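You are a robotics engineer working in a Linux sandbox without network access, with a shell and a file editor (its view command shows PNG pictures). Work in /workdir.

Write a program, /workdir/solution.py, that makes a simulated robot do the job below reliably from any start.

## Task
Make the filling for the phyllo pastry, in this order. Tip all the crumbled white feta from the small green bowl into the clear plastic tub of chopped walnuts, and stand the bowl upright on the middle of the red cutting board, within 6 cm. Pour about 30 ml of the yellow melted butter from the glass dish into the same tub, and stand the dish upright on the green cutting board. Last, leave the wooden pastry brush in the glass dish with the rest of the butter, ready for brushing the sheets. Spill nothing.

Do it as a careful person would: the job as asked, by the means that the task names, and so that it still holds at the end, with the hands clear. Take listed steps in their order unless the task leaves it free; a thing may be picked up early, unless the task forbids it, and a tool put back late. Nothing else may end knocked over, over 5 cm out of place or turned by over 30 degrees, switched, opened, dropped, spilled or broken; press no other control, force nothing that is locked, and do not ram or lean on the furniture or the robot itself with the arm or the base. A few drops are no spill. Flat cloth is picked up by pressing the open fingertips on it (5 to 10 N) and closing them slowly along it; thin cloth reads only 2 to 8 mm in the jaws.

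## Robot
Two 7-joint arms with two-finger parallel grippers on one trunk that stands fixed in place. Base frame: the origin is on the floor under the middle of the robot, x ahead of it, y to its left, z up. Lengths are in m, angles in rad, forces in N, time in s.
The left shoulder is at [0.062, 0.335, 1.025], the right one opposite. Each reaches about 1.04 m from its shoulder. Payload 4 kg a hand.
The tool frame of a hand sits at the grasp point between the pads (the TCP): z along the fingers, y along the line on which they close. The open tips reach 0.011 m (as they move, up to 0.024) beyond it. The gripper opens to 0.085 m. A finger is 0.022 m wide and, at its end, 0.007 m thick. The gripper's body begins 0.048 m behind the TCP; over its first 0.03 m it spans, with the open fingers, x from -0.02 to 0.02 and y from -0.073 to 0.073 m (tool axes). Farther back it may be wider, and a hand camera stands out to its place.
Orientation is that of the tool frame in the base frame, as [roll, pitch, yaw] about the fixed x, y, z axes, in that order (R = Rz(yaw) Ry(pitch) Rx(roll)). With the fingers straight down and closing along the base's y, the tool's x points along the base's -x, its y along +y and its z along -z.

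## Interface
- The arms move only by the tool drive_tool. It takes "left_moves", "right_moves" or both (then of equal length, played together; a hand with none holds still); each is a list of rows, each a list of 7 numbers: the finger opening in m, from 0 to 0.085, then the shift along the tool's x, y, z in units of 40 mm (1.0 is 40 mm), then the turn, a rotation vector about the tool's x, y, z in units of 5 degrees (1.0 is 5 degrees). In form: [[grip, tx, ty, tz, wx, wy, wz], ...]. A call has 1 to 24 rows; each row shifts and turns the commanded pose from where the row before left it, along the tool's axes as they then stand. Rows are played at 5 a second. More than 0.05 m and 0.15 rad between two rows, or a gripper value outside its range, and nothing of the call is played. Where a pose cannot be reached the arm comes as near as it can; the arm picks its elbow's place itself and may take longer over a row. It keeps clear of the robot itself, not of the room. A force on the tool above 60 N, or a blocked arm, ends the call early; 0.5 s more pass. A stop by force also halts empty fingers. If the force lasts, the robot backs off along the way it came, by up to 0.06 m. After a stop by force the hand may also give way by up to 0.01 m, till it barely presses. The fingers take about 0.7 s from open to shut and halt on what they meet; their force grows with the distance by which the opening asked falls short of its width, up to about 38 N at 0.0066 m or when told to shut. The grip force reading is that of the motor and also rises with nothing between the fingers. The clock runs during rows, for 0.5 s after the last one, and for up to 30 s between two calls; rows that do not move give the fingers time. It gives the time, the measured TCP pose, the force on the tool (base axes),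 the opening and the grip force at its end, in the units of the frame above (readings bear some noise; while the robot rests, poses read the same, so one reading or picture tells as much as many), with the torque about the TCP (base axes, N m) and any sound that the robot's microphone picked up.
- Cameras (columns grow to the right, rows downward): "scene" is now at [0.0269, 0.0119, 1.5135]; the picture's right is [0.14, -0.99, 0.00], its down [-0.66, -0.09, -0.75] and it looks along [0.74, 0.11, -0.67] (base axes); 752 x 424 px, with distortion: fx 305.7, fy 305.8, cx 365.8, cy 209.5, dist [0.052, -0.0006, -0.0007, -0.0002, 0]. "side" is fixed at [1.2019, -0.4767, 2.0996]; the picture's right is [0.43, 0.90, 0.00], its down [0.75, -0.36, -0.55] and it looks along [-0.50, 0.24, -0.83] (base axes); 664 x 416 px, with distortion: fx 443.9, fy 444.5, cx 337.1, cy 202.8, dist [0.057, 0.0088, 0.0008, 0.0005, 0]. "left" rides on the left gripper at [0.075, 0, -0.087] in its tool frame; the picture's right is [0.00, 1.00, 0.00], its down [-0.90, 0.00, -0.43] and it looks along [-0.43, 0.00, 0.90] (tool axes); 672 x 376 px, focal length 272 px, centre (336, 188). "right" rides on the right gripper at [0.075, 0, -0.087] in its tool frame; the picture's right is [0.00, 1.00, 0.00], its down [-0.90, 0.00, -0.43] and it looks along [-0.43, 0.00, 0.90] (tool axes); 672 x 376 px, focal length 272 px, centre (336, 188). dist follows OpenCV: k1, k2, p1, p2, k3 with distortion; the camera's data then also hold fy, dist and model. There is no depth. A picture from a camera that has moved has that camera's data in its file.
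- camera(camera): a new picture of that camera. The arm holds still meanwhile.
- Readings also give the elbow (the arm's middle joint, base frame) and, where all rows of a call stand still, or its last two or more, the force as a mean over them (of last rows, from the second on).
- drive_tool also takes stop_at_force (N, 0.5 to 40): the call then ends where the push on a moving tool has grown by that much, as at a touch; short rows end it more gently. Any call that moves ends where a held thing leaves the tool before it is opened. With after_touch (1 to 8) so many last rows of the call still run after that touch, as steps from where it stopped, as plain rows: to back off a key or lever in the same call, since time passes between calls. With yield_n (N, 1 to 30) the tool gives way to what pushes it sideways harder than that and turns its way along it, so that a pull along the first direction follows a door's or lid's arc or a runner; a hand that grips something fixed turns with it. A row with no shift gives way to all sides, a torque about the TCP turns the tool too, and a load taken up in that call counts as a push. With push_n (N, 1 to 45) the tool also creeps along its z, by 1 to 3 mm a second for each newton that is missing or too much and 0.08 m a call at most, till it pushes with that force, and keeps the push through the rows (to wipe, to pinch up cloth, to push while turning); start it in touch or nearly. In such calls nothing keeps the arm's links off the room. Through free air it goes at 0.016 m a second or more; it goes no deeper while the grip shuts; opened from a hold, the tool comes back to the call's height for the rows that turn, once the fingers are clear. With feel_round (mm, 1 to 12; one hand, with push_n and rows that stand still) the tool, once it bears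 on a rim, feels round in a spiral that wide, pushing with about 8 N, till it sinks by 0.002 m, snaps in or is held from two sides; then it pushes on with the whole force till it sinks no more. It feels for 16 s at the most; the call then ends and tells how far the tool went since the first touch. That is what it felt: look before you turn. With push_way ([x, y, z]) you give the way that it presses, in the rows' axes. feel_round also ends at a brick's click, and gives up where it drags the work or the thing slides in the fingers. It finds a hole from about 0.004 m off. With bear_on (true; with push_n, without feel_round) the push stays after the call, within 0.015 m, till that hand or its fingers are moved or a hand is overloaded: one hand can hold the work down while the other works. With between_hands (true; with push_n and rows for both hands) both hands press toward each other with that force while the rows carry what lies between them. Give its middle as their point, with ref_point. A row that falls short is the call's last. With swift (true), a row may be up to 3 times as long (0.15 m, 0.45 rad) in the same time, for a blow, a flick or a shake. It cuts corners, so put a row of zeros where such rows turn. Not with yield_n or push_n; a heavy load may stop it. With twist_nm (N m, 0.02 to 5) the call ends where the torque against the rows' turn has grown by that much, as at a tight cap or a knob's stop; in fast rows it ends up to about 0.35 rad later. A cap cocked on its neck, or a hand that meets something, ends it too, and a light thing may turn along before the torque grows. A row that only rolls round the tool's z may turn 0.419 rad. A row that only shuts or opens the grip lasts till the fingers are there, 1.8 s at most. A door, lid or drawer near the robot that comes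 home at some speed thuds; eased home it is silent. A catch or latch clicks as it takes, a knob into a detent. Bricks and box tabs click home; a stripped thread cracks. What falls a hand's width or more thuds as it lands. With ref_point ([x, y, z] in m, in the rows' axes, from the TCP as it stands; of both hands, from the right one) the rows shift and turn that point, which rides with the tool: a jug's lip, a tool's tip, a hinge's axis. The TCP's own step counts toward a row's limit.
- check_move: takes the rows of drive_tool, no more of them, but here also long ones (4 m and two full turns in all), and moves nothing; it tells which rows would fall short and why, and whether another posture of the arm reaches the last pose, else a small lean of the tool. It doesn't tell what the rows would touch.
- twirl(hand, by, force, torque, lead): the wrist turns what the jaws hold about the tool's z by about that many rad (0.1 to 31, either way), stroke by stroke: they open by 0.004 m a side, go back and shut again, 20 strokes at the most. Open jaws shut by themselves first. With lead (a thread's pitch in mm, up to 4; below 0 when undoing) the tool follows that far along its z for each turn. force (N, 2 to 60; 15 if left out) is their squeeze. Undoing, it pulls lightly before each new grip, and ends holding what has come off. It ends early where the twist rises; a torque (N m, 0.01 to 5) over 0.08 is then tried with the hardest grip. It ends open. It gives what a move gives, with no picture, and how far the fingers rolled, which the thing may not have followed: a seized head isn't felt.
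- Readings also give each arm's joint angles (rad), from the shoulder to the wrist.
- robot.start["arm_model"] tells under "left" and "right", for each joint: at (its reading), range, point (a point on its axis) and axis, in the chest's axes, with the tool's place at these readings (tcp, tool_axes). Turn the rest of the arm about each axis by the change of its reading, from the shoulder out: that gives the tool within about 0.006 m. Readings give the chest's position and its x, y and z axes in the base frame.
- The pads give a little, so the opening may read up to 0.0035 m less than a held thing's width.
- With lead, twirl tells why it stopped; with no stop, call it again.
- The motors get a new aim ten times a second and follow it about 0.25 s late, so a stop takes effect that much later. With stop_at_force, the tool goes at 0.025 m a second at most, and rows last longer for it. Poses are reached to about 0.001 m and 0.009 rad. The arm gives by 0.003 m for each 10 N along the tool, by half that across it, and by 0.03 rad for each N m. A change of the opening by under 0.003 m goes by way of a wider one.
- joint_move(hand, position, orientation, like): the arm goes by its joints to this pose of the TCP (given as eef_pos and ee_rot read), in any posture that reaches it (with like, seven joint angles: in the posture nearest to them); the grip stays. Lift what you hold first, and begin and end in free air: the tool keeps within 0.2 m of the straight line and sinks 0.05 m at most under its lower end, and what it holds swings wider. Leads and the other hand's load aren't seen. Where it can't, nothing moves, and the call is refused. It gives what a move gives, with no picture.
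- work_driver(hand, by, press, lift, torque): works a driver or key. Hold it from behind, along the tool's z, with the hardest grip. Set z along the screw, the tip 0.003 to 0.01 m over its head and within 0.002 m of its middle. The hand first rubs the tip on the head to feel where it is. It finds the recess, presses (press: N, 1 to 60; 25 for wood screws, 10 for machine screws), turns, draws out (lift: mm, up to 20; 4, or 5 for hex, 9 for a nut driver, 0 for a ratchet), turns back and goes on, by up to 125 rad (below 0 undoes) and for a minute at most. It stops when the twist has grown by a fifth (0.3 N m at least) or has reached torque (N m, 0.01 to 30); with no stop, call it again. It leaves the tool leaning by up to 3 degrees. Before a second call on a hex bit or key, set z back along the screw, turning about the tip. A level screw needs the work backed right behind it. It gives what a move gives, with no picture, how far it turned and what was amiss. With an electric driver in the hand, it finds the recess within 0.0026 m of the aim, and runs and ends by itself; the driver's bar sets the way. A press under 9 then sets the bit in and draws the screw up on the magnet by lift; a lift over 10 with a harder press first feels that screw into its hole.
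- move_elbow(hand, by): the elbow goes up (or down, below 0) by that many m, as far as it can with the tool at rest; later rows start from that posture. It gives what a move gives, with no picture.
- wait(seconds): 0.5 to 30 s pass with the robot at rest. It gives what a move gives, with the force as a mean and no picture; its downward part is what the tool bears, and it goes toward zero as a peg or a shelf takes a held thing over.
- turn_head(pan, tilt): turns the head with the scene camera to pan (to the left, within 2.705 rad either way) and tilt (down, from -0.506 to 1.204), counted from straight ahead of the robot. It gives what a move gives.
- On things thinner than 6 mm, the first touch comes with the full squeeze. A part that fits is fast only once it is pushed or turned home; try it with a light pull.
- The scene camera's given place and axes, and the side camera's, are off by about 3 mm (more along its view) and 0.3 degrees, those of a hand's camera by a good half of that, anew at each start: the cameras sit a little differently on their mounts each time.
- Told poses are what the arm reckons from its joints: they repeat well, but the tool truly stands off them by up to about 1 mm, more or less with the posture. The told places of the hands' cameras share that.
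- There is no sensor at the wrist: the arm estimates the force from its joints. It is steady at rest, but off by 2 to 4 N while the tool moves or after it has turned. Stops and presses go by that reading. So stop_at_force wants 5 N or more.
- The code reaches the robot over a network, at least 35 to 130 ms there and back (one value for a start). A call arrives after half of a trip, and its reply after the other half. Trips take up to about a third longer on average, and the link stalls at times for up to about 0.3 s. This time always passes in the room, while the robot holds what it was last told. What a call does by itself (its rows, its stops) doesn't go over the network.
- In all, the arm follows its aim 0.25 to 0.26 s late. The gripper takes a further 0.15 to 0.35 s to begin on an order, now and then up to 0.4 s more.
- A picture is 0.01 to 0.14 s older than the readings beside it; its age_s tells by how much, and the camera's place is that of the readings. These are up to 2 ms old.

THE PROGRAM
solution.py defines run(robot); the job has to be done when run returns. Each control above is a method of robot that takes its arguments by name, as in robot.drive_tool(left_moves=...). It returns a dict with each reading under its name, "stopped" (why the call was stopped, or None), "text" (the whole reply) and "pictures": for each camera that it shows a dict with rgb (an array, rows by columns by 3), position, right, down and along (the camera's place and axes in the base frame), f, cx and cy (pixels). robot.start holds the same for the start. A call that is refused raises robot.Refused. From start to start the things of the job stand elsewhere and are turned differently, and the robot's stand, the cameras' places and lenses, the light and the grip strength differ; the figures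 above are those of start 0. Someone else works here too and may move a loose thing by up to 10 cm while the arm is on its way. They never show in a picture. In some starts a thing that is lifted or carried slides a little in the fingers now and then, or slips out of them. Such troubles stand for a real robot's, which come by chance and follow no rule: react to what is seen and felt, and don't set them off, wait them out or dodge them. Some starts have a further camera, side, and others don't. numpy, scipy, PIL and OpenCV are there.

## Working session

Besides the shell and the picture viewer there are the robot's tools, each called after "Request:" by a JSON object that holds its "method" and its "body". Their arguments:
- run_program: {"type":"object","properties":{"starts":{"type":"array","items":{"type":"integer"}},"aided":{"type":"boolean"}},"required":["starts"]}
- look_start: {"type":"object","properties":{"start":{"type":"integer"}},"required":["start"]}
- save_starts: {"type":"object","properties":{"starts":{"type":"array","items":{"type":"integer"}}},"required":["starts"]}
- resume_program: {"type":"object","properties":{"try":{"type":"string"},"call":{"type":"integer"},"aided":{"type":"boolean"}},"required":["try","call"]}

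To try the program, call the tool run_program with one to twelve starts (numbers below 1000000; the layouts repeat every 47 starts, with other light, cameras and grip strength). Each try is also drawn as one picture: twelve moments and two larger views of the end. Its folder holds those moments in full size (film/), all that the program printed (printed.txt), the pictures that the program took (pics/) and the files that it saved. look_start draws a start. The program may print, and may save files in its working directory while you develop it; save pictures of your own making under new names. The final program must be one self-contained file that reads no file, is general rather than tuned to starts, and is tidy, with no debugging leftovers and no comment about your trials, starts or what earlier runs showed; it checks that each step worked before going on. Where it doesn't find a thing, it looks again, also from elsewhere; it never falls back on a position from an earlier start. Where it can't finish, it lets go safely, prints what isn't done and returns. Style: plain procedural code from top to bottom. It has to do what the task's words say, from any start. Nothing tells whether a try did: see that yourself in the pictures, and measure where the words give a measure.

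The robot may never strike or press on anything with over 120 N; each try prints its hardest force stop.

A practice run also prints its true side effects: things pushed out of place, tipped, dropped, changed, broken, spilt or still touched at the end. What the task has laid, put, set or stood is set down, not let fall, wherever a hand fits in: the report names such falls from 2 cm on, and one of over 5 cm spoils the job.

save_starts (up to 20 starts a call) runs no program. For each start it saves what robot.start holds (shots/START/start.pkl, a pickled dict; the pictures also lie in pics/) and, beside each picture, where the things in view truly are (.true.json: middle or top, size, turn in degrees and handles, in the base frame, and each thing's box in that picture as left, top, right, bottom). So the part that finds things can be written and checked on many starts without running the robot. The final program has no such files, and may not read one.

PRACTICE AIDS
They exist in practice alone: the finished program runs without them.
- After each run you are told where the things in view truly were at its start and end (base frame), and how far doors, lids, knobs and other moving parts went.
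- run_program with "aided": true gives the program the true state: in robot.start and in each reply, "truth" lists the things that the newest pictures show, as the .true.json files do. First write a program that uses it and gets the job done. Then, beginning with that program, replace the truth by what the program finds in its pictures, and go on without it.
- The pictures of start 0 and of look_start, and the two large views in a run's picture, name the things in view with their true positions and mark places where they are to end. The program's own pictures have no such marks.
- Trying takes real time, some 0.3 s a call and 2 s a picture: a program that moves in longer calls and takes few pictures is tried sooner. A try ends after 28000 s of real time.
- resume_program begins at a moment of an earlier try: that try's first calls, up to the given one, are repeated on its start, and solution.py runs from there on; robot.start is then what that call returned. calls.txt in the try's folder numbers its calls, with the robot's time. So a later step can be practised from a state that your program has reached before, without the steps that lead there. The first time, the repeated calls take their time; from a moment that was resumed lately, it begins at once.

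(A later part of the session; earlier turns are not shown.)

```bash
cd /workdir; cat src/d_job.py; cat dev/build.sh dev/hook.py dev/ed.py
```

```text
# ---------------------------------------------------------------- finding things

def head_picture(pan):
    now.readings = now.robot.turn_head(pan=float(pan), tilt=0.75)
    return take_picture("scene")


def find_boards():
    for hand in SHOULDER:
        park(hand, unwind=True)
    first = now.readings["head pan, tilt"][0]
    for pan in (0, 0.4, -0.4, 0.9, -0.9):
        picture = head_picture(first + pan)
        for board in (RED, GREEN):
            if board.name not in now.poses:
                recognise_board(picture, board)
        if RED.name in now.poses and GREEN.name in now.poses:
            glimpse(picture, TUB, (where(RED) + where(GREEN)) / 2, 0.36)
            glimpse(picture, BRUSH, where(RED), 0.24)
            return
    raise Setback("the cutting boards were not found")


def look_at(hand, target, distance, slant=0.0):
    """A picture of the target by the hand's camera, from the side by the slant; None if out of reach."""
    yaws, pitches = np.arange(-60, 61, 20) * DEG, np.arange(65, 10, -5) * DEG
    turns = pointing(bearing(target - SHOULDER[hand]) + yaws[:, None], pitches)
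    poses = shifted(target) @ turns @ shifted(-LENS - distance * LENS_AXIS)
    costs = effort(hand, poses) + abs(yaws[:, None] - slant) + abs(pitches - (55 * DEG - 0.6 * abs(slant)))
    for index in cheapest(costs, 1):
        travel(hand, poses[index])
        return take_picture(hand)
    return None


def nearest_hand(point):
    return min(SHOULDER, key=lambda hand: norm(point - SHOULDER[hand]))


def look_closely(hand, thing):
    """Looks for the thing where it was last seen, from up to three sides. Tells whether it is there."""
    for distance, slant in ((0.24, 0), (0.3, 0.7), (0.3, -0.7)):
        near = where(thing)
        picture = look_at(hand, near, distance, slant) or look_at(nearest_hand(near), near, distance, slant)
        if picture and recognise(picture, thing, near, 0.16):
            for neighbour in (TUB, BOWL, DISH):
                if neighbour is not thing:
                    recognise(picture, neighbour, near, 0.2)
            return True
    return False


def find(hand, thing):
    """Finds the thing, with this hand's camera if it can; searches the workplace if it must."""
    if thing.name in now.poses and look_closely(hand, thing):
        return
    middle, leftward = (where(RED) + where(GREEN)) / 2, unit(where(GREEN) - where(RED))
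    back = np.cross(leftward, UP)
    back *= np.sign(back @ middle)
    views = [(hand, middle + 0.25 * back - 0.15 * leftward), ("scene", middle)]
    views += [(None, middle + far * back + left * leftward)
              for far, left in ((0.25, -0.35), (0.25, 0.05), (0, -0.3), (-0.1, 0), (0, 0.3))]
    for camera, target in views:
        if camera == "scene":
            for busy in sorted(now.out):
                park(busy)
            picture = head_picture(bearing(target))
        else:
            picture = look_at(camera or nearest_hand(target), target, 0.42)
        if picture and glimpse(picture, thing, target, 0.48) and look_closely(hand, thing):
            return
    now.poses.pop(thing.name, None)
    raise Setback(f"the {thing.name} was not found")


# ---------------------------------------------------------------- handling the bowl and the dish

def pinch(vessel, side, pitch):
    """The hold on the vessel's wall at its -x side, with the fingers along the rim and pitched down."""
    depth = min(vessel.deepest, 0.053 * np.sin(pitch))
    behind = min(depth / np.tan(pitch), 0.0375 * np.cos(pitch))
    ahead = min(depth * np.tan(pitch), 0.022 * np.sin(pitch))
    chord = vessel.wall - (behind + ahead) ** 2 / (16 * vessel.radius)
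    return (shifted([-chord, 0, 0]) @ pitched(-vessel.lean) @ shifted([0, side * (behind - ahead) / 2, -depth])
            @ pointing(side * np.pi / 2, pitch) @ shifted([0.011, 0, -0.024]))


def backed_off(grips):
    """Where the open fingers are just clear of the rim."""
    return grips @ shifted([0.02, 0, -0.055])


def grip_options(hand, vessel, hold, spots):
    """Tool poses and their costs for the vessel upright at each of the spots, turned every way."""
    grips = shifted(np.reshape(spots, (-1, 1, 3))) @ yawed(all_round(48)) @ hold
    return grips, (effort(hand, grips, vessel) + effort(hand, backed_off(grips), vessel)) / 2


def tipped(vessel, hold, way, tilt):
    """The tool pose with the vessel tilted toward the way, its lip over the tub and its foot just above it."""
    below_lip = ((vessel.outline - [vessel.radius, 0]) @ [np.sin(tilt), -np.cos(tilt)]).max()
    lip = shifted(where(TUB) + UP * (0.014 + below_lip)) @ yawed(way) @ shifted([vessel.lead, 0, 0])
    return lip @ pitched(tilt) @ shifted([-vessel.radius, 0, 0]) @ yawed(-np.sign(hold[1, 2]) * vessel.lip) @ hold


def tipping(vessel, hold, way, start, end, step=8 * DEG):
    return [tipped(vessel, hold, way, tilt) for tilt in np.linspace(start, end, int(abs(end - start) / step) + 2)]


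def pour_options(hand, vessel, hold):
    ways = all_round(36)
    return ways, effort(hand, np.array(tipping(vessel, hold, ways, 0, vessel.full_tilt, 30 * DEG)), vessel).max(0)


def room_at(vessel, spots):
    """How much room is left round the vessel if it stands at each of the spots."""
    gaps = [norm((spots - where(other))[:, :2], axis=1) - other.radius for other in other_vessels(vessel)]
    if BRUSH.name in now.poses:
        gaps.append(gap_to_brush(now.poses[BRUSH.name], spots) - 0.023)
    return np.min([np.ones(len(spots)), *gaps], 0) - vessel.radius


def final_spots(vessel):
    """Where the vessel may end, with a cost that grows away from the middle of its board."""
    if vessel is BOWL:
        offsets = np.vstack([ring(0, 0, 1), ring(0.02, 0, 8), ring(0.038, 0, 12)])
        spots, costs = standing(vessel, where(RED) + offsets), 40 * norm(offsets, axis=1)
    else:
        offsets = square(0.1, 0.05) * [1, 0.55, 0]
        spots, costs = standing(vessel, placed(now.poses[GREEN.name], offsets)), 6 * norm(offsets, axis=1)
    return spots, np.where(room_at(vessel, spots) > 0.01, costs, np.inf)


def carry_options(hand, vessel, pitches, spots, spot_costs, pours):
    """The ways in which the hand can pick the vessel up, pour from it and stand it on one of the spots."""
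    options = []
    for (rank, pitch), side in product(enumerate(pitches), (1, -1)):
        hold = pinch(vessel, side, pitch * DEG)
        grips, costs = grip_options(hand, vessel, hold, where(vessel))
        for index in cheapest(costs, 1):
            cost = 0.3 * rank + 0.5 * costs[index]
            cost += (grip_options(hand, vessel, hold, spots)[1].min(1) + spot_costs).min()
            cost += pour_options(hand, vessel, hold)[1].min() if pours else 0
            if np.isfinite(cost):
                options.append(SimpleNamespace(cost=cost, hand=hand, hold=hold, grip=grips[index]))
    return options


def best_first(options):
    """The options by cost; a change of hands costs extra."""
    return sorted(options, key=lambda option: option.cost + 0.7 * (option.hand not in now.out))


def check_hold(hand, vessel):
    """Measures whether the vessel has slid or sagged in the fingers. Gives the picture and its pose."""
    picture, tool = take_picture(hand), tool_pose(hand)
    pose, doubt = tool @ inv(now.hold), np.array([0.0015, 0.004, 0.004, 0.06, 0.06])
    unmoved = fit_rim(picture, vessel, pose, doubt / 100)[1]
    fitted, strength = fit_rim(picture, vessel, pose, doubt)
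    if strength < 0.25:
        raise Setback(f"the {vessel.name} does not sit in the fingers as it should")
    if strength > 1.1 * unmoved:
        pose, now.hold = fitted, inv(fitted) @ tool
    return picture, pose


def pick_up_vessel(vessel, options):
    """Lifts the vessel by the best of the options. Gives the hand that holds it."""
    if not options:
        raise Setback(f"no hand can take the {vessel.name} from where it stands")
    choice = best_first(options)[0]
    hand, planned_at = choice.hand, where(vessel)
    now.opening[hand] = RIM_OPENING
    travel(hand, backed_off(choice.grip))
    if not recognise(take_picture(hand), vessel, planned_at, 0.16) or norm(where(vessel) - planned_at) > 0.012:
        raise Setback(f"the {vessel.name} is not where it was")
    grip = shifted((where(vessel) - planned_at) * [1, 1, 0]) @ choice.grip
    move(hand, [backed_off(grip), grip], 0.07)
    width = set_fingers(hand, 0.0)
    if not 0.003 < width < 0.015:
        set_fingers(hand, RIM_OPENING)
        move(hand, [backed_off(grip)], 0.07)
        raise Setback(f"the fingers missed the wall of the {vessel.name}")
    now.held, now.hold, now.holder = vessel, choice.hold, hand
    move(hand, [aloft(hand, grip, vessel, now.hold)], 0.08)
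    check_hold(hand, vessel)
    return hand


def carry(hand, goals, costs, then=lambda index: []):
    """Carries the held thing to the best goal from which the arm can go on. Gives that goal's index."""
    turning = 1 - goals[..., :3, 2] @ tool_pose(hand)[:3, 2]
    for index in cheapest(costs + 0.1 * turning, 25):
        way = route_to(hand, goals[index])
        if in_reach(hand, way + then(index)):
            move(hand, way, *((0.13, 0.45) if now.held is DISH else (0.2, 0.65)))
            return index
    raise Setback(f"the arm cannot take the {now.held.name} where it has to go")


def stand_down(hand, vessel, spots, spot_costs):
    """Stands the held vessel on the best of the spots, lets go, and checks that it stands there."""
    grips, costs = grip_options(hand, vessel, now.hold, spots)
    index = carry(hand, raised(grips, 0.03), costs + spot_costs[:, None], lambda at: [grips[at]])
    goal = grips[index] @ inv(now.hold)
    check_hold(hand, vessel)
    grip = goal @ now.hold
    move(hand, [raised(grip, 0.008)], 0.05, 0.2)
    for _ in range(3):
        if tool_pose(hand)[2, 3] > grip[2, 3] + 0.004:
            drive(hand, [raised(grip, -0.005)], 0.012, 0.2, stop_at_force=6)
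    set_fingers(hand, RIM_OPENING)
    now.held, now.poses[vessel.name] = None, goal
    move(hand, [backed_off(tool_pose(hand))], 0.08)
    picture = take_picture(hand)
    if not recognise(picture, vessel, goal[:3, 3], 0.04):
        raise Setback(f"the {vessel.name} is not where it was set down")
    return picture


def hiding(vessel):
    return ring(vessel.radius + 0.003)


def tilt_over_tub(hand, vessel, way):
    """Tilts the vessel as far as nothing runs out yet, and checks that its lip is over the tub."""
    move(hand, tipping(vessel, now.hold, way, 0, vessel.dry_tilt), 0.1, 0.3)
    picture, pose = check_hold(hand, vessel)
    hidden = [placed(pose, hiding(vessel))]
    aimed_at = where(TUB)
    if not recognise(masked(picture, hidden), TUB, aimed_at, 0.16) or norm(where(TUB) - aimed_at) > 0.025:
        raise Setback("the tub is not where it was")


def bring_to_tub(hand, vessel):
    """Brings the held vessel upright over the tub. Gives the way in which it will be tilted."""
    ways, costs = pour_options(hand, vessel, now.hold)
    return ways[carry(hand, tipped(vessel, now.hold, ways, 0), costs,
                      lambda at: tipping(vessel, now.hold, ways[at], 0, vessel.full_tilt, 20 * DEG))]


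def tip_feta(hand):
    way = bring_to_tub(hand, BOWL)
    tilt_over_tub(hand, BOWL, way)
    move(hand, tipping(BOWL, now.hold, way, BOWL.dry_tilt, BOWL.full_tilt), 0.1, 0.2)
    now.readings = now.robot.wait(seconds=1)
    move(hand, tipping(BOWL, now.hold, way, BOWL.full_tilt, 0), 0.15, 0.6)
    now.poured[BOWL.name] = True


def pour_butter(hand):
    """Pours in rounds: tilts the dish till it holds only what is to stay, then measures it upright."""
    way = bring_to_tub(hand, DISH)
    tilts = np.arange(24, 60, 0.5) * DEG
    holds = np.array([butter_below(0.0023 - DISH.radius * np.sin(tilt), tilt) for tilt in tilts])
    tilt = None
    for _ in range(7):
        now.readings = now.robot.wait(seconds=1)
        left = butter_in(*check_hold(hand, DISH))
        now.butter_at_first = now.butter_at_first or left
        missing = BUTTER_ML - (now.butter_at_first - left)
        if missing < 3.5:
            now.poured[DISH.name] = True
            return
        keep = left - 0.7 * missing if tilt is None else np.interp(tilt, tilts, holds) - min(missing, 20)
        tilt = np.interp(-keep, -holds, tilts)
        tilt_over_tub(hand, DISH, way)
        move(hand, tipping(DISH, now.hold, way, DISH.dry_tilt, tilt), 0.04, 0.09)
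        now.readings = now.robot.wait(seconds=2.5)
        move(hand, tipping(DISH, now.hold, way, tilt, 0), 0.1, 0.25)
    raise Setback("the butter does not run as it should")


def fetch_nearer(vessel, hand):
    """Moves the vessel over the bare counter into the hand's reach, with whichever hand gets at it."""
    start, along = where(vessel), now.poses[GREEN.name][:3, 0]
    forward = np.cross(along, UP) * -np.sign(np.cross(along, UP) @ start)
    spots = standing(vessel, [start + far * forward + aside * along
                              for far in np.arange(0.03, 0.2, 0.02) for aside in (0, 0.04, -0.04, 0.08, -0.08)])
    free = (room_at(vessel, spots) > 0.03) & (margin_on(GREEN, spots) < -0.18) & (abs(margin_on(RED, spots)) > 0.06)
    costs = (4 * norm(spots - start, axis=1) + 10 * abs((spots - start) @ along)
             + 40 * np.maximum(0, norm(spots - SHOULDER[hand], axis=1) - 0.93))
    costs = np.where(free, costs, np.inf)
    options = [option for helper in SHOULDER
               for option in carry_options(helper, vessel, (44, 40, 36, 32, 28, 24), spots, costs, False)]
    stand_down(pick_up_vessel(vessel, options), vessel, spots, costs)


def empty_and_stand(vessel, board, pour):
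    """Pours from the vessel, unless that is done, and stands it on its board."""
    pours = not now.poured[vessel.name]
    hand = nearest_hand(where(board))
    if pours:
        find(hand, TUB)
    for _ in range(3):
        find(hand, vessel)
        options = [option for either in SHOULDER
                   for option in carry_options(either, vessel, vessel.pitches, *final_spots(vessel), pours)]
        if options:
            break
        fetch_nearer(vessel, hand)
    hand = pick_up_vessel(vessel, options)
    if pours:
        pour(hand)
    return stand_down(hand, vessel, *final_spots(vessel))


# ---------------------------------------------------------------- handling the brush

def brush_holds():
    """Holds across the handle, leaning along it, with the lowest corner of the pads just above the board."""
    holds, costs = [], []
    for yaw, pitch in product((0, np.pi), np.array([90, 75, 60, 45, 105]) * DEG):
        height = 0.0015 - BRUSH.height + 0.0235 * np.sin(pitch) + 0.011 * abs(np.cos(pitch))
        holds.append(shifted([BRUSH.grip - 0.012 * np.cos(yaw) * np.cos(pitch), 0, height]) @ pointing(yaw, pitch))
        costs.append(np.cos(pitch) ** 2)
    return np.array(holds), np.array(costs)


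def ways_into_dish(rim):
    """Ways of the brush into the dish: down into the middle, then on till its bristles are at the far wall."""
    stages = [shifted([ahead, 0, DISH_FLOOR + above]) @ pitched(slope * DEG) @ shifted([-BRUSH.tip, 0, BRUSH.height])
              for ahead, above, slope in ((0.008, 0.07, 33), (0.012, 0.006, 37), (0.036, 0, 28))]
    return (shifted(rim) @ yawed(all_round(24)))[:, None] @ np.array(stages)


def places_aside():
    """Poses of the brush on the red board, clear of its middle and of the vessels."""
    poses = now.poses[RED.name] @ shifted(square(0.14, 0.028) + UP * BRUSH.height)[:, None] @ yawed(all_round(24))
    poses = poses.reshape(-1, 4, 4)
    ends = poses[:, None, :3, 3] + np.array([[BRUSH.tip], [-BRUSH.tip]]) * poses[:, None, :3, 0]
    return np.array([pose for pose in poses[margin_on(RED, ends).min(1) > 0.015]
                     if gap_to_brush(pose, where(RED)) > 0.105
                     and all(gap_to_brush(pose, where(v)) > v.radius + 0.035 for v in other_vessels(BRUSH))])


def taking_costs(hand, brushes):
    """The cost of each hold on the brush lying at each of the poses."""
    holds, costs = brush_holds()
    grips = brushes[..., None, :, :] @ holds
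    return costs + np.maximum(effort(hand, grips), effort(hand, raised(grips, 0.05)))


def dipping_costs(hand):
    """The cost of laying the brush into the dish with each hold."""
    return effort(hand, ways_into_dish(where(DISH))[:, :, None] @ brush_holds()[0]).max(1).min(0)


def onward_costs(brushes):
    """The cost of taking the brush from each of the poses to the dish, once bowl and dish are on their boards."""
    present = now.poses
    now.poses = {**present, **{vessel.name: shifted(standing(vessel, where(board)))
                               for vessel, board in ((BOWL, RED), (DISH, GREEN)) if not now.poured[vessel.name]}}
    costs = np.min([(taking_costs(hand, brushes) + dipping_costs(hand)).min(-1) for hand in SHOULDER], 0)
    now.poses = present
    return costs


def options_aside():
    places, options = places_aside(), []
    onward = onward_costs(places)
    for hand in SHOULDER:
        costs = taking_costs(hand, now.poses[BRUSH.name]) + taking_costs(hand, places) + onward[:, None]
        for place, hold in cheapest(costs, 1):
            way = [raised(places[place], height) for height in (0.04, 0.01, 0.0005)]
            options.append(SimpleNamespace(
                cost=costs[place, hold], hand=hand, hold=brush_holds()[0][hold], ways=np.array([way])))
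    return options


def options_into_dish():
    options = []
    for hand in SHOULDER:
        costs = taking_costs(hand, now.poses[BRUSH.name]) + dipping_costs(hand)
        for hold in cheapest(costs, 1):
            options.append(SimpleNamespace(
                cost=costs[hold], hand=hand, hold=brush_holds()[0][hold], ways=ways_into_dish(where(DISH))))
    return options


def move_brush(options):
    """Picks the brush up and lays it down by the best of the options. Gives the hand that did it."""
    if not options:
        raise Setback("no hand can take the brush from where it lies")
    choice = best_first(options)[0]
    hand, hold, planned_at = choice.hand, choice.hold, where(BRUSH)
    now.opening[hand] = HANDLE_OPENING
    travel(hand, raised(now.poses[BRUSH.name] @ hold, 0.05))
    if not recognise(take_picture(hand), BRUSH, planned_at, 0.04) or norm(where(BRUSH) - planned_at) > 0.02:
        raise Setback("the brush is not where it was")
    grip = now.poses[BRUSH.name] @ hold
    move(hand, [raised(grip, 0.03), grip], 0.05)
    if not 0.012 < set_fingers(hand, 0.0) < 0.028:
        raise Setback("the fingers missed the handle of the brush")
    now.held, now.hold, now.holder = BRUSH, hold, hand
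    move(hand, [raised(grip, 0.05)], 0.08)
    ways = choice.ways @ hold
    index = carry(hand, ways[:, 0], effort(hand, ways).max(1), lambda at: list(ways[at]))
    move(hand, ways[index][:2], 0.07)
    move(hand, ways[index][2:], 0.03, 0.15)
    set_fingers(hand, HANDLE_OPENING)
    now.held, now.poses[BRUSH.name] = None, choice.ways[index][-1]
    move(hand, [tool_pose(hand) @ shifted([0, 0, -0.04])], 0.1)
    return hand


def brush_in_dish(hand):
    """Whether the brush leans in the dish, with its bristles down in the butter."""
    picture = look_at(hand, where(DISH), 0.3, 0.7)
    return True


# ---------------------------------------------------------------- the job

def add_feta():
    hand = nearest_hand(where(RED))
    find(hand, BRUSH)
    brush = now.poses[BRUSH.name]
    if gap_to_brush(brush, where(RED)) < BOWL.radius + 0.04 or onward_costs(brush) > 1.3:
        find(move_brush(options_aside()), BRUSH)
    picture = empty_and_stand(BOWL, RED, tip_feta)
    if feta_in(picture, now.poses[BOWL.name]):
        now.poured[BOWL.name] = False
        raise Setback("feta is left in the bowl")


def add_butter():
    empty_and_stand(DISH, GREEN, pour_butter)


def leave_brush():
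    find(nearest_hand(where(DISH)), BRUSH)
    if not options_into_dish():
        find(move_brush(options_aside()), BRUSH)
    if not brush_in_dish(move_brush(options_into_dish())):
        raise Setback("the brush does not lean in the dish")


def clear_hands():
    for hand in sorted(now.out):
        park(hand)


def let_go():
    """Puts whatever is held back where it was taken from, and opens the fingers."""
    hand, thing = now.holder, now.held
    if thing is BRUSH:
        move(hand, route_to(hand, raised(now.poses[BRUSH.name] @ now.hold, 0.002)), 0.1)
    elif thing:
        pose = tool_pose(hand) @ inv(now.hold)
        level = pose @ turned(unit(np.cross(UP, pose[2, :3])) * tilt_of(pose))
        move(hand, [aloft(hand, level @ now.hold, thing, now.hold)], 0.08, 0.3)
        stand_down(hand, thing, where(thing)[None], np.zeros(1))
    now.held = None
    for hand in sorted(now.out):
        if now.opening[hand] == 0:
            set_fingers(hand, HANDLE_OPENING)


def attempt(step):
    """Tries a step a few times, each time with empty hands. Tells whether it worked."""
    for _ in range(5):
        try:
            let_go()
            step()
            return True
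        except (Setback, now.robot.Refused) as setback:
            print(f"Setback: {setback}")
    return False


def run(robot):
    vars(now).update(
        robot=robot, readings=robot.start, poses={}, out=set(), opening=dict.fromkeys(SHOULDER, 0.085),
        held=None, hold=None, holder=None, poured={BOWL.name: False, DISH.name: False}, butter_at_first=None)
    steps = [(find_boards, "find the cutting boards"),
             (add_feta, "tip the feta into the tub and stand the bowl on the red board"),
             (add_butter, "pour the butter into the tub and stand the dish on the green board"),
             (leave_brush, "leave the brush in the dish")]
    while steps and attempt(steps[0][0]):
        steps.pop(0)
    attempt(clear_hands)
    for _, task in steps:
        print(f"Not done: {task}.")
#!/bin/bash
# build.sh [hook...]: joins the parts into dev/sol.py, and with the hooks into solution.py
cd /workdir; cat src/[a-d]_*.py > dev/sol.py; cp dev/sol.py solution.py
for h in "$@"; do cat dev/$h.py >> solution.py; done
python3 -m py_compile solution.py


# ---- development hook
import pickle, builtins, time
np.set_printoptions(precision=3, suppress=True, linewidth=200)
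_log = open('log.txt', 'w'); _EV = []; _TR = {}; _N = [0]; _FIX = True
_NAME = {'tub': 'deli tub', 'bowl': 'pinch bowl', 'dish': 'butter dish', 'brush': 'pastry brush'}
def log(*a): builtins.print('%6.1f' % now.readings.get('time_s', 0), *a, file=_log, flush=True)
def print(*a): builtins.print('%.0f' % now.readings['time_s'], *[str(x)[:110] for x in a]); log('PRINT', *a)
class _Spy:
    def __init__(s, r): s.r = r; s.Refused = r.Refused; s.start = r.start
    def __getattr__(s, n):
        def f(**k):
            r = getattr(s.r, n)(**k)
            if n == 'camera': _TR.clear(); _N[0] += 1
            if 'truth' in r: _TR.update({x['name']: x for x in r['truth']})
            if n == 'check_move' and 'every row is in reach' not in r['text']: log('   check', r['text'][:230].replace('\n', ' '))
            if n in ('drive_tool', 'joint_move'):
                h = k.get('hand') or ('left' if 'left_moves' in k else 'right'); x = ''
                if now.held and _NAME[now.held.name] in _TR:
                    t = _TR[_NAME[now.held.name]]
                    R = Rotation.from_euler('xyz', r[h + '_ee_rot']).as_matrix()
                    x = 'IN %s %s tilt %s' % (now.held.name, np.round(R.T @ (np.array(t['centre']) - r[h + '_eef_pos']) * 1000), t['tilt'])
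                log('  ', n[:5], h[0], r[h + '_eef_pos'], np.round(r[h + '_joint angles'], 1), 'el %.2f' % r[h + '_elbow'][2], 'F %.0f' % norm(r[h + '_contact_force']), 'w', r[h + '_gripper_width'], r[h + '_finger_force'], x,
                    (r['stopped'] or '')[:90], [k_[:60] + (str(v)[:60] if 'ound' in k_ or 'ear' in k_ else '') for k_, v in r.items() if 'joints allow' not in k_ and not k_.startswith(('left_', 'right_', 'chest', 'head', 'stopped', 'text', 'time', 'truth', 'pictures'))] or '')
            return r
        return f
def _true(thing):
    t = _TR.get(_NAME[thing.name])
    return t and shifted(standing(thing, t['centre'])) @ yawed(t['yaw'] * DEG * (thing is BRUSH))
def _event(**k):
    _EV.append(dict(k, n=_N[0], t=now.readings['time_s'], truth=dict(_TR), poses=dict(now.poses), held=now.held and now.held.name, hold=now.hold, poured=dict(now.poured),
                    readings={k: v for k, v in now.readings.items() if k.startswith(('left_', 'right_'))}))
    pickle.dump(_EV, open('meta.pkl', 'wb'))
def _wrap_find(f):
    def g(picture, thing, near, reach):
        _event(f=f.__name__, thing=thing.name, near=near, reach=reach)
        before = now.poses.get(thing.name)
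        ok = f(picture, thing, near, reach); T = _true(thing); x = ''
        if T is not None:
            at = [BRUSH.grip * (thing is BRUSH), 0, 0]
            err = norm(placed(now.poses[thing.name], at) - placed(T, at)) if ok else 9
            x = 'err %.1f' % (err * 1000) if ok else ''
            due = norm((T[:3, 3] - near)[:2]) < (0.05 if f.__name__ == 'recognise' else reach * 0.8)
            if (ok or due) and err > (0.006 if f.__name__ == 'recognise' else 0.05):
                x += ' WRONG'
                if _FIX: now.poses[thing.name] = T; ok = True
        if ok or x or reach != 0.2: log('SEE', _N[0], f.__name__, thing.name, ok, where(thing) if ok else '', x)
        return ok
    return g
recognise = _wrap_find(recognise); glimpse = _wrap_find(glimpse)
def _wrap(f, show):
    def g(*a):
        _event(f=f.__name__, args=[getattr(x, 'name', x) for x in a if not isinstance(x, dict)])
        r = f(*a); log('SEE', _N[0], f.__name__, show(a, r)); return r
    return g
def _held(a, r):
    t = _TR.get(_NAME[a[1].name])
    return '%s tilt %.1f' % (a[1].name, tilt_of(r[1]) / DEG) + (' true %s err %s' % (t['tilt'], np.round(1000 * (placed(r[1], [0, 0, -0.027]) - t['centre']), 1)) if t else '')
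check_hold = _wrap(check_hold, _held)
butter_in = _wrap(butter_in, lambda a, r: '%.1f' % r); feta_in = _wrap(feta_in, lambda a, r: r)
brush_in_dish = _wrap(brush_in_dish, lambda a, r: (r, _TR.get('pastry brush', {}).get('tilt')))
_run = run
def run(robot):
    _run(_Spy(robot)); log('END')
def sub(f,*pairs):
    f='/workdir/src/'+f; s=open(f).read()
    for a,b in zip(pairs[::2],pairs[1::2]):
        assert s.count(a)==1,(s.count(a),a)
        s=s.replace(a,b)
    open(f,'w').write(s)
def fn(f,name,new):
    import re
    f='/workdir/src/'+f; s=open(f).read()
    a=s.index('def %s('%name); m=re.search(r'\n\n\n',s[a:]); b=a+m.end() if m else len(s)
    open(f,'w').write(s[:a]+(new.strip('\n')+('\n\n\n' if m else '\n') if new else '')+s[b:])
```

View /workdir/start0/pics/000_scene.png

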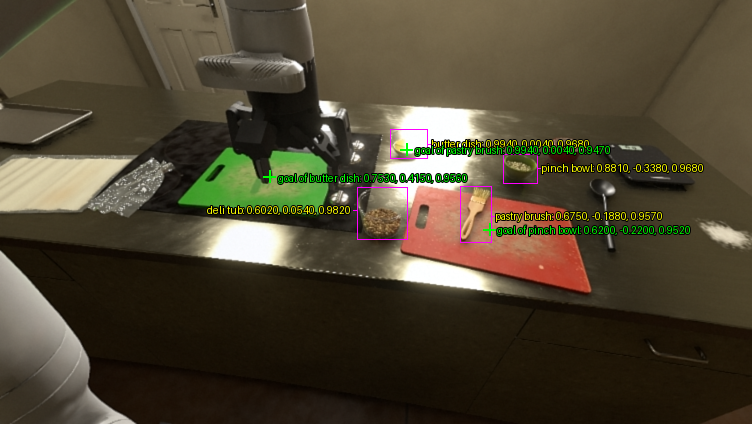

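```bash
cd /workdir; ls; ls dev; ls -d runs/* 2>/dev/null | tail -20; cat dev/rp.py dev/r1.py dev/r2.py dev/r3.py dev/lg.sh dev/mont.py; nproc
```

```text
__pycache__
dev
pics
runs
shots
solution.py
src
start0
build.sh
cal.pkl
e1.py
e2.py
e3.py
e4.py
e5.py
e6.py
ed.py
hook.py
lay.py
lg.sh
lib0.py
lib1.py
m1.png
m2.png
mont.py
p1.py
r1.py
r2.py
r3.py
rm.py
rp.py
sol.py
summ.py
t1.py
t2.py
t3.py
t4.py
t5.py
t6.py
t7.py
t8.py
v1.py
vt.py
x1.py
runs/009_start0
runs/009_start11
runs/009_start14
runs/009_start2
runs/009_start4
runs/009_start7
runs/010_start16
runs/010_start22
runs/010_start3
runs/011_start3
runs/012_start3
runs/013_start3
runs/014_start0
runs/014_start1
runs/014_start10
runs/014_start15
runs/014_start20
runs/014_start8
runs/015_start0
runs/016_start0
import pickle,glob,os,sys,json
import sol
from sol import *
from vt import load,mont
np.set_printoptions(precision=1,suppress=True,linewidth=200)
TH={t.name:t for t in (TUB,BOWL,DISH,BRUSH)}
NAME={'tub':'deli tub','bowl':'pinch bowl','dish':'butter dish','brush':'pastry brush'}
def events(pats):
    for pat in pats:
      for run in sorted(glob.glob('/workdir/runs/%s'%pat)):
        if not os.path.exists(run+'/meta.pkl'): continue
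        fs=[f for f in sorted(glob.glob(run+'/pics/*.png')) if not os.path.basename(f).startswith('000')]
        for e in pickle.load(open(run+'/meta.pkl','rb')):
            i=e['n']-1+(e['f'] in('check_hold','brush_in_dish','check_brush_hold'))
            if i>=len(fs): continue
            e['file']=fs[i]; e['run']=os.path.basename(run); e['cam']=fs[i].split('_')[-1][:-4]; e['id']='%s:%d'%(e['run'].replace('_start','s').lstrip('0'),i+1)
            yield e
class Fake:
    def __init__(s,f): s.f=f
    def camera(s,camera): return {'pictures':{camera:load(s.f)}}
def restore(e):
    vars(now).update(robot=Fake(e['file']),readings=e['readings'],poses=dict(e['poses']),held=TH.get(e['held']),hold=e['hold'],poured=e['poured'],holder=e['cam'],out=set())
    return take_picture(e['cam'])
def true(e,name):
    t=e['truth'].get(NAME[name]); th=TH[name]
    return t and shifted(standing(th,t['centre']))@yawed(t['yaw']*DEG*(th is BRUSH))
def draw(im,p,P,col):
    for u in project(p,P):
        if abs(u).max()<3000: cv2.circle(im,tuple(np.round(u).astype(int)),1,col,-1)
def shape(th): return ring(th.radius,0,40) if th is not BRUSH else np.linspace(-.115,.115,20)[:,None]*[1,0,0]
def bgr(p): return p['rgb'][...,::-1].copy()
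from rp import *
import collections
which=sys.argv[1].split(','); ims=[];lab=[]; St=collections.defaultdict(list)
_bm,_fr=sol.best_match,sol.fit_rim; got={}
def bm(*a): got['m']=_bm(*a); return got['m']
def fr(*a): got['r']=_fr(*a); return got['r']
sol.best_match,sol.fit_rim=bm,fr
for e in events(sys.argv[2:]):
    if e['f'] not in('recognise','glimpse') or e['thing'] not in which: continue
    p=restore(e); th=TH[e['thing']]; got.clear()
    if e['held']: p=masked(p,[placed(tool_pose(e['cam'])@inv(now.hold),hiding(now.held))])
    ok=getattr(sol,e['f'])(p,th,e['near'],e['reach']); T=true(e,th.name); at=[BRUSH.grip*(th is BRUSH),0,0]
    pose=got.get('r',got['m'])[0]
    err=1000*norm((placed(pose,at)-placed(T,at))[:2]) if T is not None else 999
    e0=1000*norm((placed(got['m'][0],at)-placed(T,at))[:2]) if T is not None else 999
    d=norm(p['position']-pose[:3,3])
    kind=e['f'][0]+('-held'+e['held'] if e['held'] else '-neigh' if e['reach']==0.2 else '-scene' if e['cam']=='scene' else '-near' if d<0.2 else '')
    sc,st=got['m'][1],got.get('r',(0,0))[1]
    St[th.name,kind,e0<40].append((err,e0,100*sc,100*st,100*ok))
    if (ok and err>(5 if kind[0]=='r' and 'neigh' not in kind else 30)) or (not ok and 'neigh' not in kind):
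        im=bgr(p); draw(im,p,placed(pose,shape(th)),(255,0,255))
        if T is not None: draw(im,p,placed(T,shape(th)),(255,255,0))
        u=project(p,(T if T is not None else pose)[:3,3]); ims.append(cv2.getRectSubPix(im,(300,260),(float(np.clip(u[0],150,520)),float(np.clip(u[1],130,246))))); lab.append('%s %s e%.0f %.2f %.2f'%(e['id'],kind,err,sc,st))
for k in sorted(St):
    v=np.array(St[k]); print(*k,len(v),'err',np.percentile(v[:,0],[50,100]),'coarse',np.percentile(v[:,1],[50,100]),'like',np.percentile(v[:,2],[0,50,100]).round(),'rim',np.percentile(v[:,3],[0,50,100]).round(),'ok %.0f%%'%v[:,4].mean())
if ims: mont(ims[:20],'m1.png',5,1,lab[:20])
print(len(ims),'bad')
from rp import *
ims=[];lab=[]; last=None; show=sys.argv[1].split(',')
for e in events(sys.argv[2:]):
    free=e['f']=='recognise' and e['thing']=='dish' and e['reach']!=0.2
    if not(free or e['f']=='check_hold' and e['args'][1]=='dish'): continue
    if e['run']!=last: print('\n'+e['run'],end=' '); last=e['run']; hold=None
    p=restore(e); t=e['truth'].get('butter dish')
    try:
        if free:
            if not recognise(p,DISH,e['near'],e['reach']): continue
            T=now.poses['dish']; hold=None
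        else:
            if hold is not None: now.hold=hold
            p,T=check_hold(e['cam'],DISH); hold=now.hold
        V=butter_in(p,T) if tilt_of(T)<12*DEG else 0
    except Setback as x: V=-1
    err=1000*(placed(T,[0,0,-0.026])-t['centre']) if t else np.zeros(3)
    print(' | %s%s'%('F' if free else 'H',e['id'].split(':')[1]),'V%.0f'%V if V else '','' if free else 't%.1f/%s z%+.1f'%(tilt_of(T)/DEG,t['tilt'] if t else '',err[2]),end='')
    if e['id'] in show:
        im=bgr(p); draw(im,p,placed(T,shape(DISH)),(255,0,255))
        if V>0:
            ls=np.linspace(-0.045,-0.015,100); l=np.interp(V,[butter_below(x) for x in ls],ls); sp=heading(all_round(40)); h=l-sp@T[2,:3]*dish_radius(l)
            draw(im,p,placed(T,sp*dish_radius(h)[:,None]+h[:,None]*UP),(255,0,0))
        u=project(p,T[:3,3]); ims.append(cv2.getRectSubPix(im,(280,260),(float(np.clip(u[0],150,520)),float(np.clip(u[1],130,246))))); lab.append(e['id'])
if ims: mont(ims,'m1.png',4,1.4,lab)
from rp import *
last=None
for e in events(sys.argv[2:]):
    if not(e['f']=='check_hold' and e['args'][1]==sys.argv[1]): continue
    v=TH[sys.argv[1]]; p=restore(e); t=e['truth'].get(NAME[v.name]); tool=tool_pose(e['cam'])
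    if e['run']!=last: print('\n'+e['run']); last=e['run']; hold=nominal=e['hold']
    doubt=np.array([0.0015, 0.004, 0.004, 0.06, 0.06]); out=''
    for H,d in ((nominal,doubt),(hold,doubt/100),(hold,doubt)):
        T,s=fit_rim(p,v,tool@inv(H),d)
        try: V=butter_in(p,T) if tilt_of(T)<12*DEG and v is DISH else 0
        except Setback: V=-1
        out+=' | s%.2f t%4.1f V%3.0f %s'%(s,tilt_of(T)/DEG,V,'%4.1f %4.1f %4.1f'%tuple(1000*(placed(T,[0,0,-0.026])-t['centre'])@np.column_stack([p['right'],p['down'],p['along']])) if t else '')
    now.hold=hold
    try: check_hold(e['cam'],v)
    except Setback: pass
    print(e['id'].split(':')[1],'%2s'%(t['tilt'] if t else ''),out,'new' if now.hold is not hold else ''); hold=now.hold
#!/bin/bash
awk -v a=$2 -v b=$3 '$1>=a && $1<=b' /workdir/runs/$1/log.txt | sed 's/\["[a-z]* joints allow[^"]*"\]//; s/  */ /g' | cut -c1-${4:-170}
import sys,cv2,numpy as np
def mont(files,out,cols=2,scale=1.0,labels=None):
    ims=[cv2.imread(f) if isinstance(f,str) else f for f in files]
    h=max(i.shape[0] for i in ims);w=max(i.shape[1] for i in ims)
    rows=(len(ims)+cols-1)//cols
    M=np.zeros((rows*h,cols*w,3),np.uint8)
    for k,i in enumerate(ims):
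        r,c=divmod(k,cols)
        M[r*h:r*h+i.shape[0],c*w:c*w+i.shape[1]]=i
        l=labels[k] if labels else (files[k][-32:] if isinstance(files[k],str) else '')
        cv2.putText(M,l,(c*w+4,r*h+14),0,0.45,(0,255,255),1)
    if scale!=1: M=cv2.resize(M,None,fx=scale,fy=scale,interpolation=cv2.INTER_AREA if scale<1 else cv2.INTER_CUBIC)
    cv2.imwrite(out,M)
if __name__=='__main__':
    mont(sys.argv[4:],sys.argv[1],int(sys.argv[2]),float(sys.argv[3]))
2
```

```bash
cd /workdir; cat dev/p1.py dev/lay.py
```

```text
from lay import layouts,start
from sol import *
import time
np.set_printoptions(precision=2,suppress=True,linewidth=200)
def world(th):
    c=lambda n: np.array(th[n].get('centre',th[n].get('top')))
    vars(now).update(poses={},out=set(),held=None,hold=None)
    now.poses[RED.name]=shifted(c('red cutting board'))@yawed(th['red cutting board']['yaw']*DEG)@shifted([0.02,0,0])
    now.poses[GREEN.name]=shifted(c('green cutting board'))@yawed(th['green cutting board']['yaw']*DEG)@shifted([0.012,0,0])
    for v,n in ((TUB,'deli tub'),(BOWL,'pinch bowl'),(DISH,'butter dish'),(BRUSH,'pastry brush')):
        now.poses[v.name]=shifted(standing(v,c(n)))@yawed(th[n]['yaw']*DEG*(v is BRUSH))
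def d(o):
    if not o: return 'NONE'.ljust(18)
    o=best_first(o)[0]; z=o.hold[:3,2]
    return '%s %+d p%2.0f c%.2f'%(o.hand[0],np.sign(z[1]),np.degrees(np.arccos(abs(z[1]))),o.cost) if abs(z[1])>0.01 else '%s f%d p%3.0f c%.2f'%(o.hand[0],o.hold[1,1]>0,np.degrees(np.arccos(-z[0]*o.hold[1,1])),o.cost)
if __name__=='__main__':
  for s,th in layouts().items():
    world(th); t=time.time(); out=[]
    true=dict(now.poses); p=masked(with_materials(start(s)['pictures']['scene']),[])
    for b in (RED,GREEN):
        ok=recognise_board(p,b); out.append('%2.0f'%(1000*norm(where(b)-true[b.name][:3,3])) if ok else '--')
    now.poses=dict(true)
    for th_,near,r in ((TUB,(where(RED)+where(GREEN))/2,0.36),(BRUSH,where(RED),0.24)):
        T,sc=best_match(p,th_,near,r); out.append('%s %3.0f %.2f'%(th_.name[0],1000*norm(placed(T,[-0.065*(th_ is BRUSH),0,0])-placed(true[th_.name],[-0.065*(th_ is BRUSH),0,0])),sc))
    t1=time.time()
    rim=standing(DISH,where(GREEN))
    out.append('| gap %.2f'%gap_to_brush(now.poses['brush'],where(RED)))
    now.poured={'bowl':False,'dish':False}
    if gap_to_brush(now.poses['brush'],where(RED))<0.086 or onward_costs(now.poses['brush'])>1.3:
        import sol
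        got=[]; sol.move_brush=lambda o: got.extend(o); sol.find=lambda *a: None
        got=options_aside(); out.append('aside '+d(got))
        if got: now.poses['brush']=best_first(got)[0].ways[0,-1]
    else: out.append(' '*21)
    for v in (BOWL,DISH):
        o=[x for h in SHOULDER for x in carry_options(h,v,v.pitches,*final_spots(v),True)]; out.append(v.name+' '+d(o))
        now.poses[v.name]=shifted(standing(v,where(RED if v is BOWL else GREEN)))
    out.append('brush '+d(options_into_dish()))
    print('%2d'%s,*out,'%.1f %.1f'%(t1-t,time.time()-t1))
import json,pickle,sys,glob,os
import numpy as np
def layouts():
    out={}
    for s in sorted(int(x) for x in os.listdir('/workdir/shots')):
        th={}
        for f in glob.glob(f'/workdir/shots/{s}/pics/*.true.json'):
            for t in json.load(open(f))['things']: th[t['name']]=t
        out[s]=th
    return out
def start(s): return pickle.load(open(f'/workdir/shots/{s}/start.pkl','rb'))
if __name__=='__main__':
  for s,th in layouts().items():
    st=start(s)
    g=lambda n: np.array(th[n].get('centre',th[n].get('top'))[:2]) if n in th else None
    print(s,'side' in st['pictures'],'yaw',th['green cutting board']['yaw']-90,'G',g('green cutting board'),'R',g('red cutting board'),'tub',g('deli tub'),'dish',g('butter dish'),'bowl',g('pinch bowl'),'br',g('pastry brush'),th['pastry brush']['yaw'],set(tuple(th[n]['size'])+tuple(th[n]['foot_top_z']) for n in['pinch bowl'])-{(0.092, 0.09, 0.057,.94,.997)} or '')
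```

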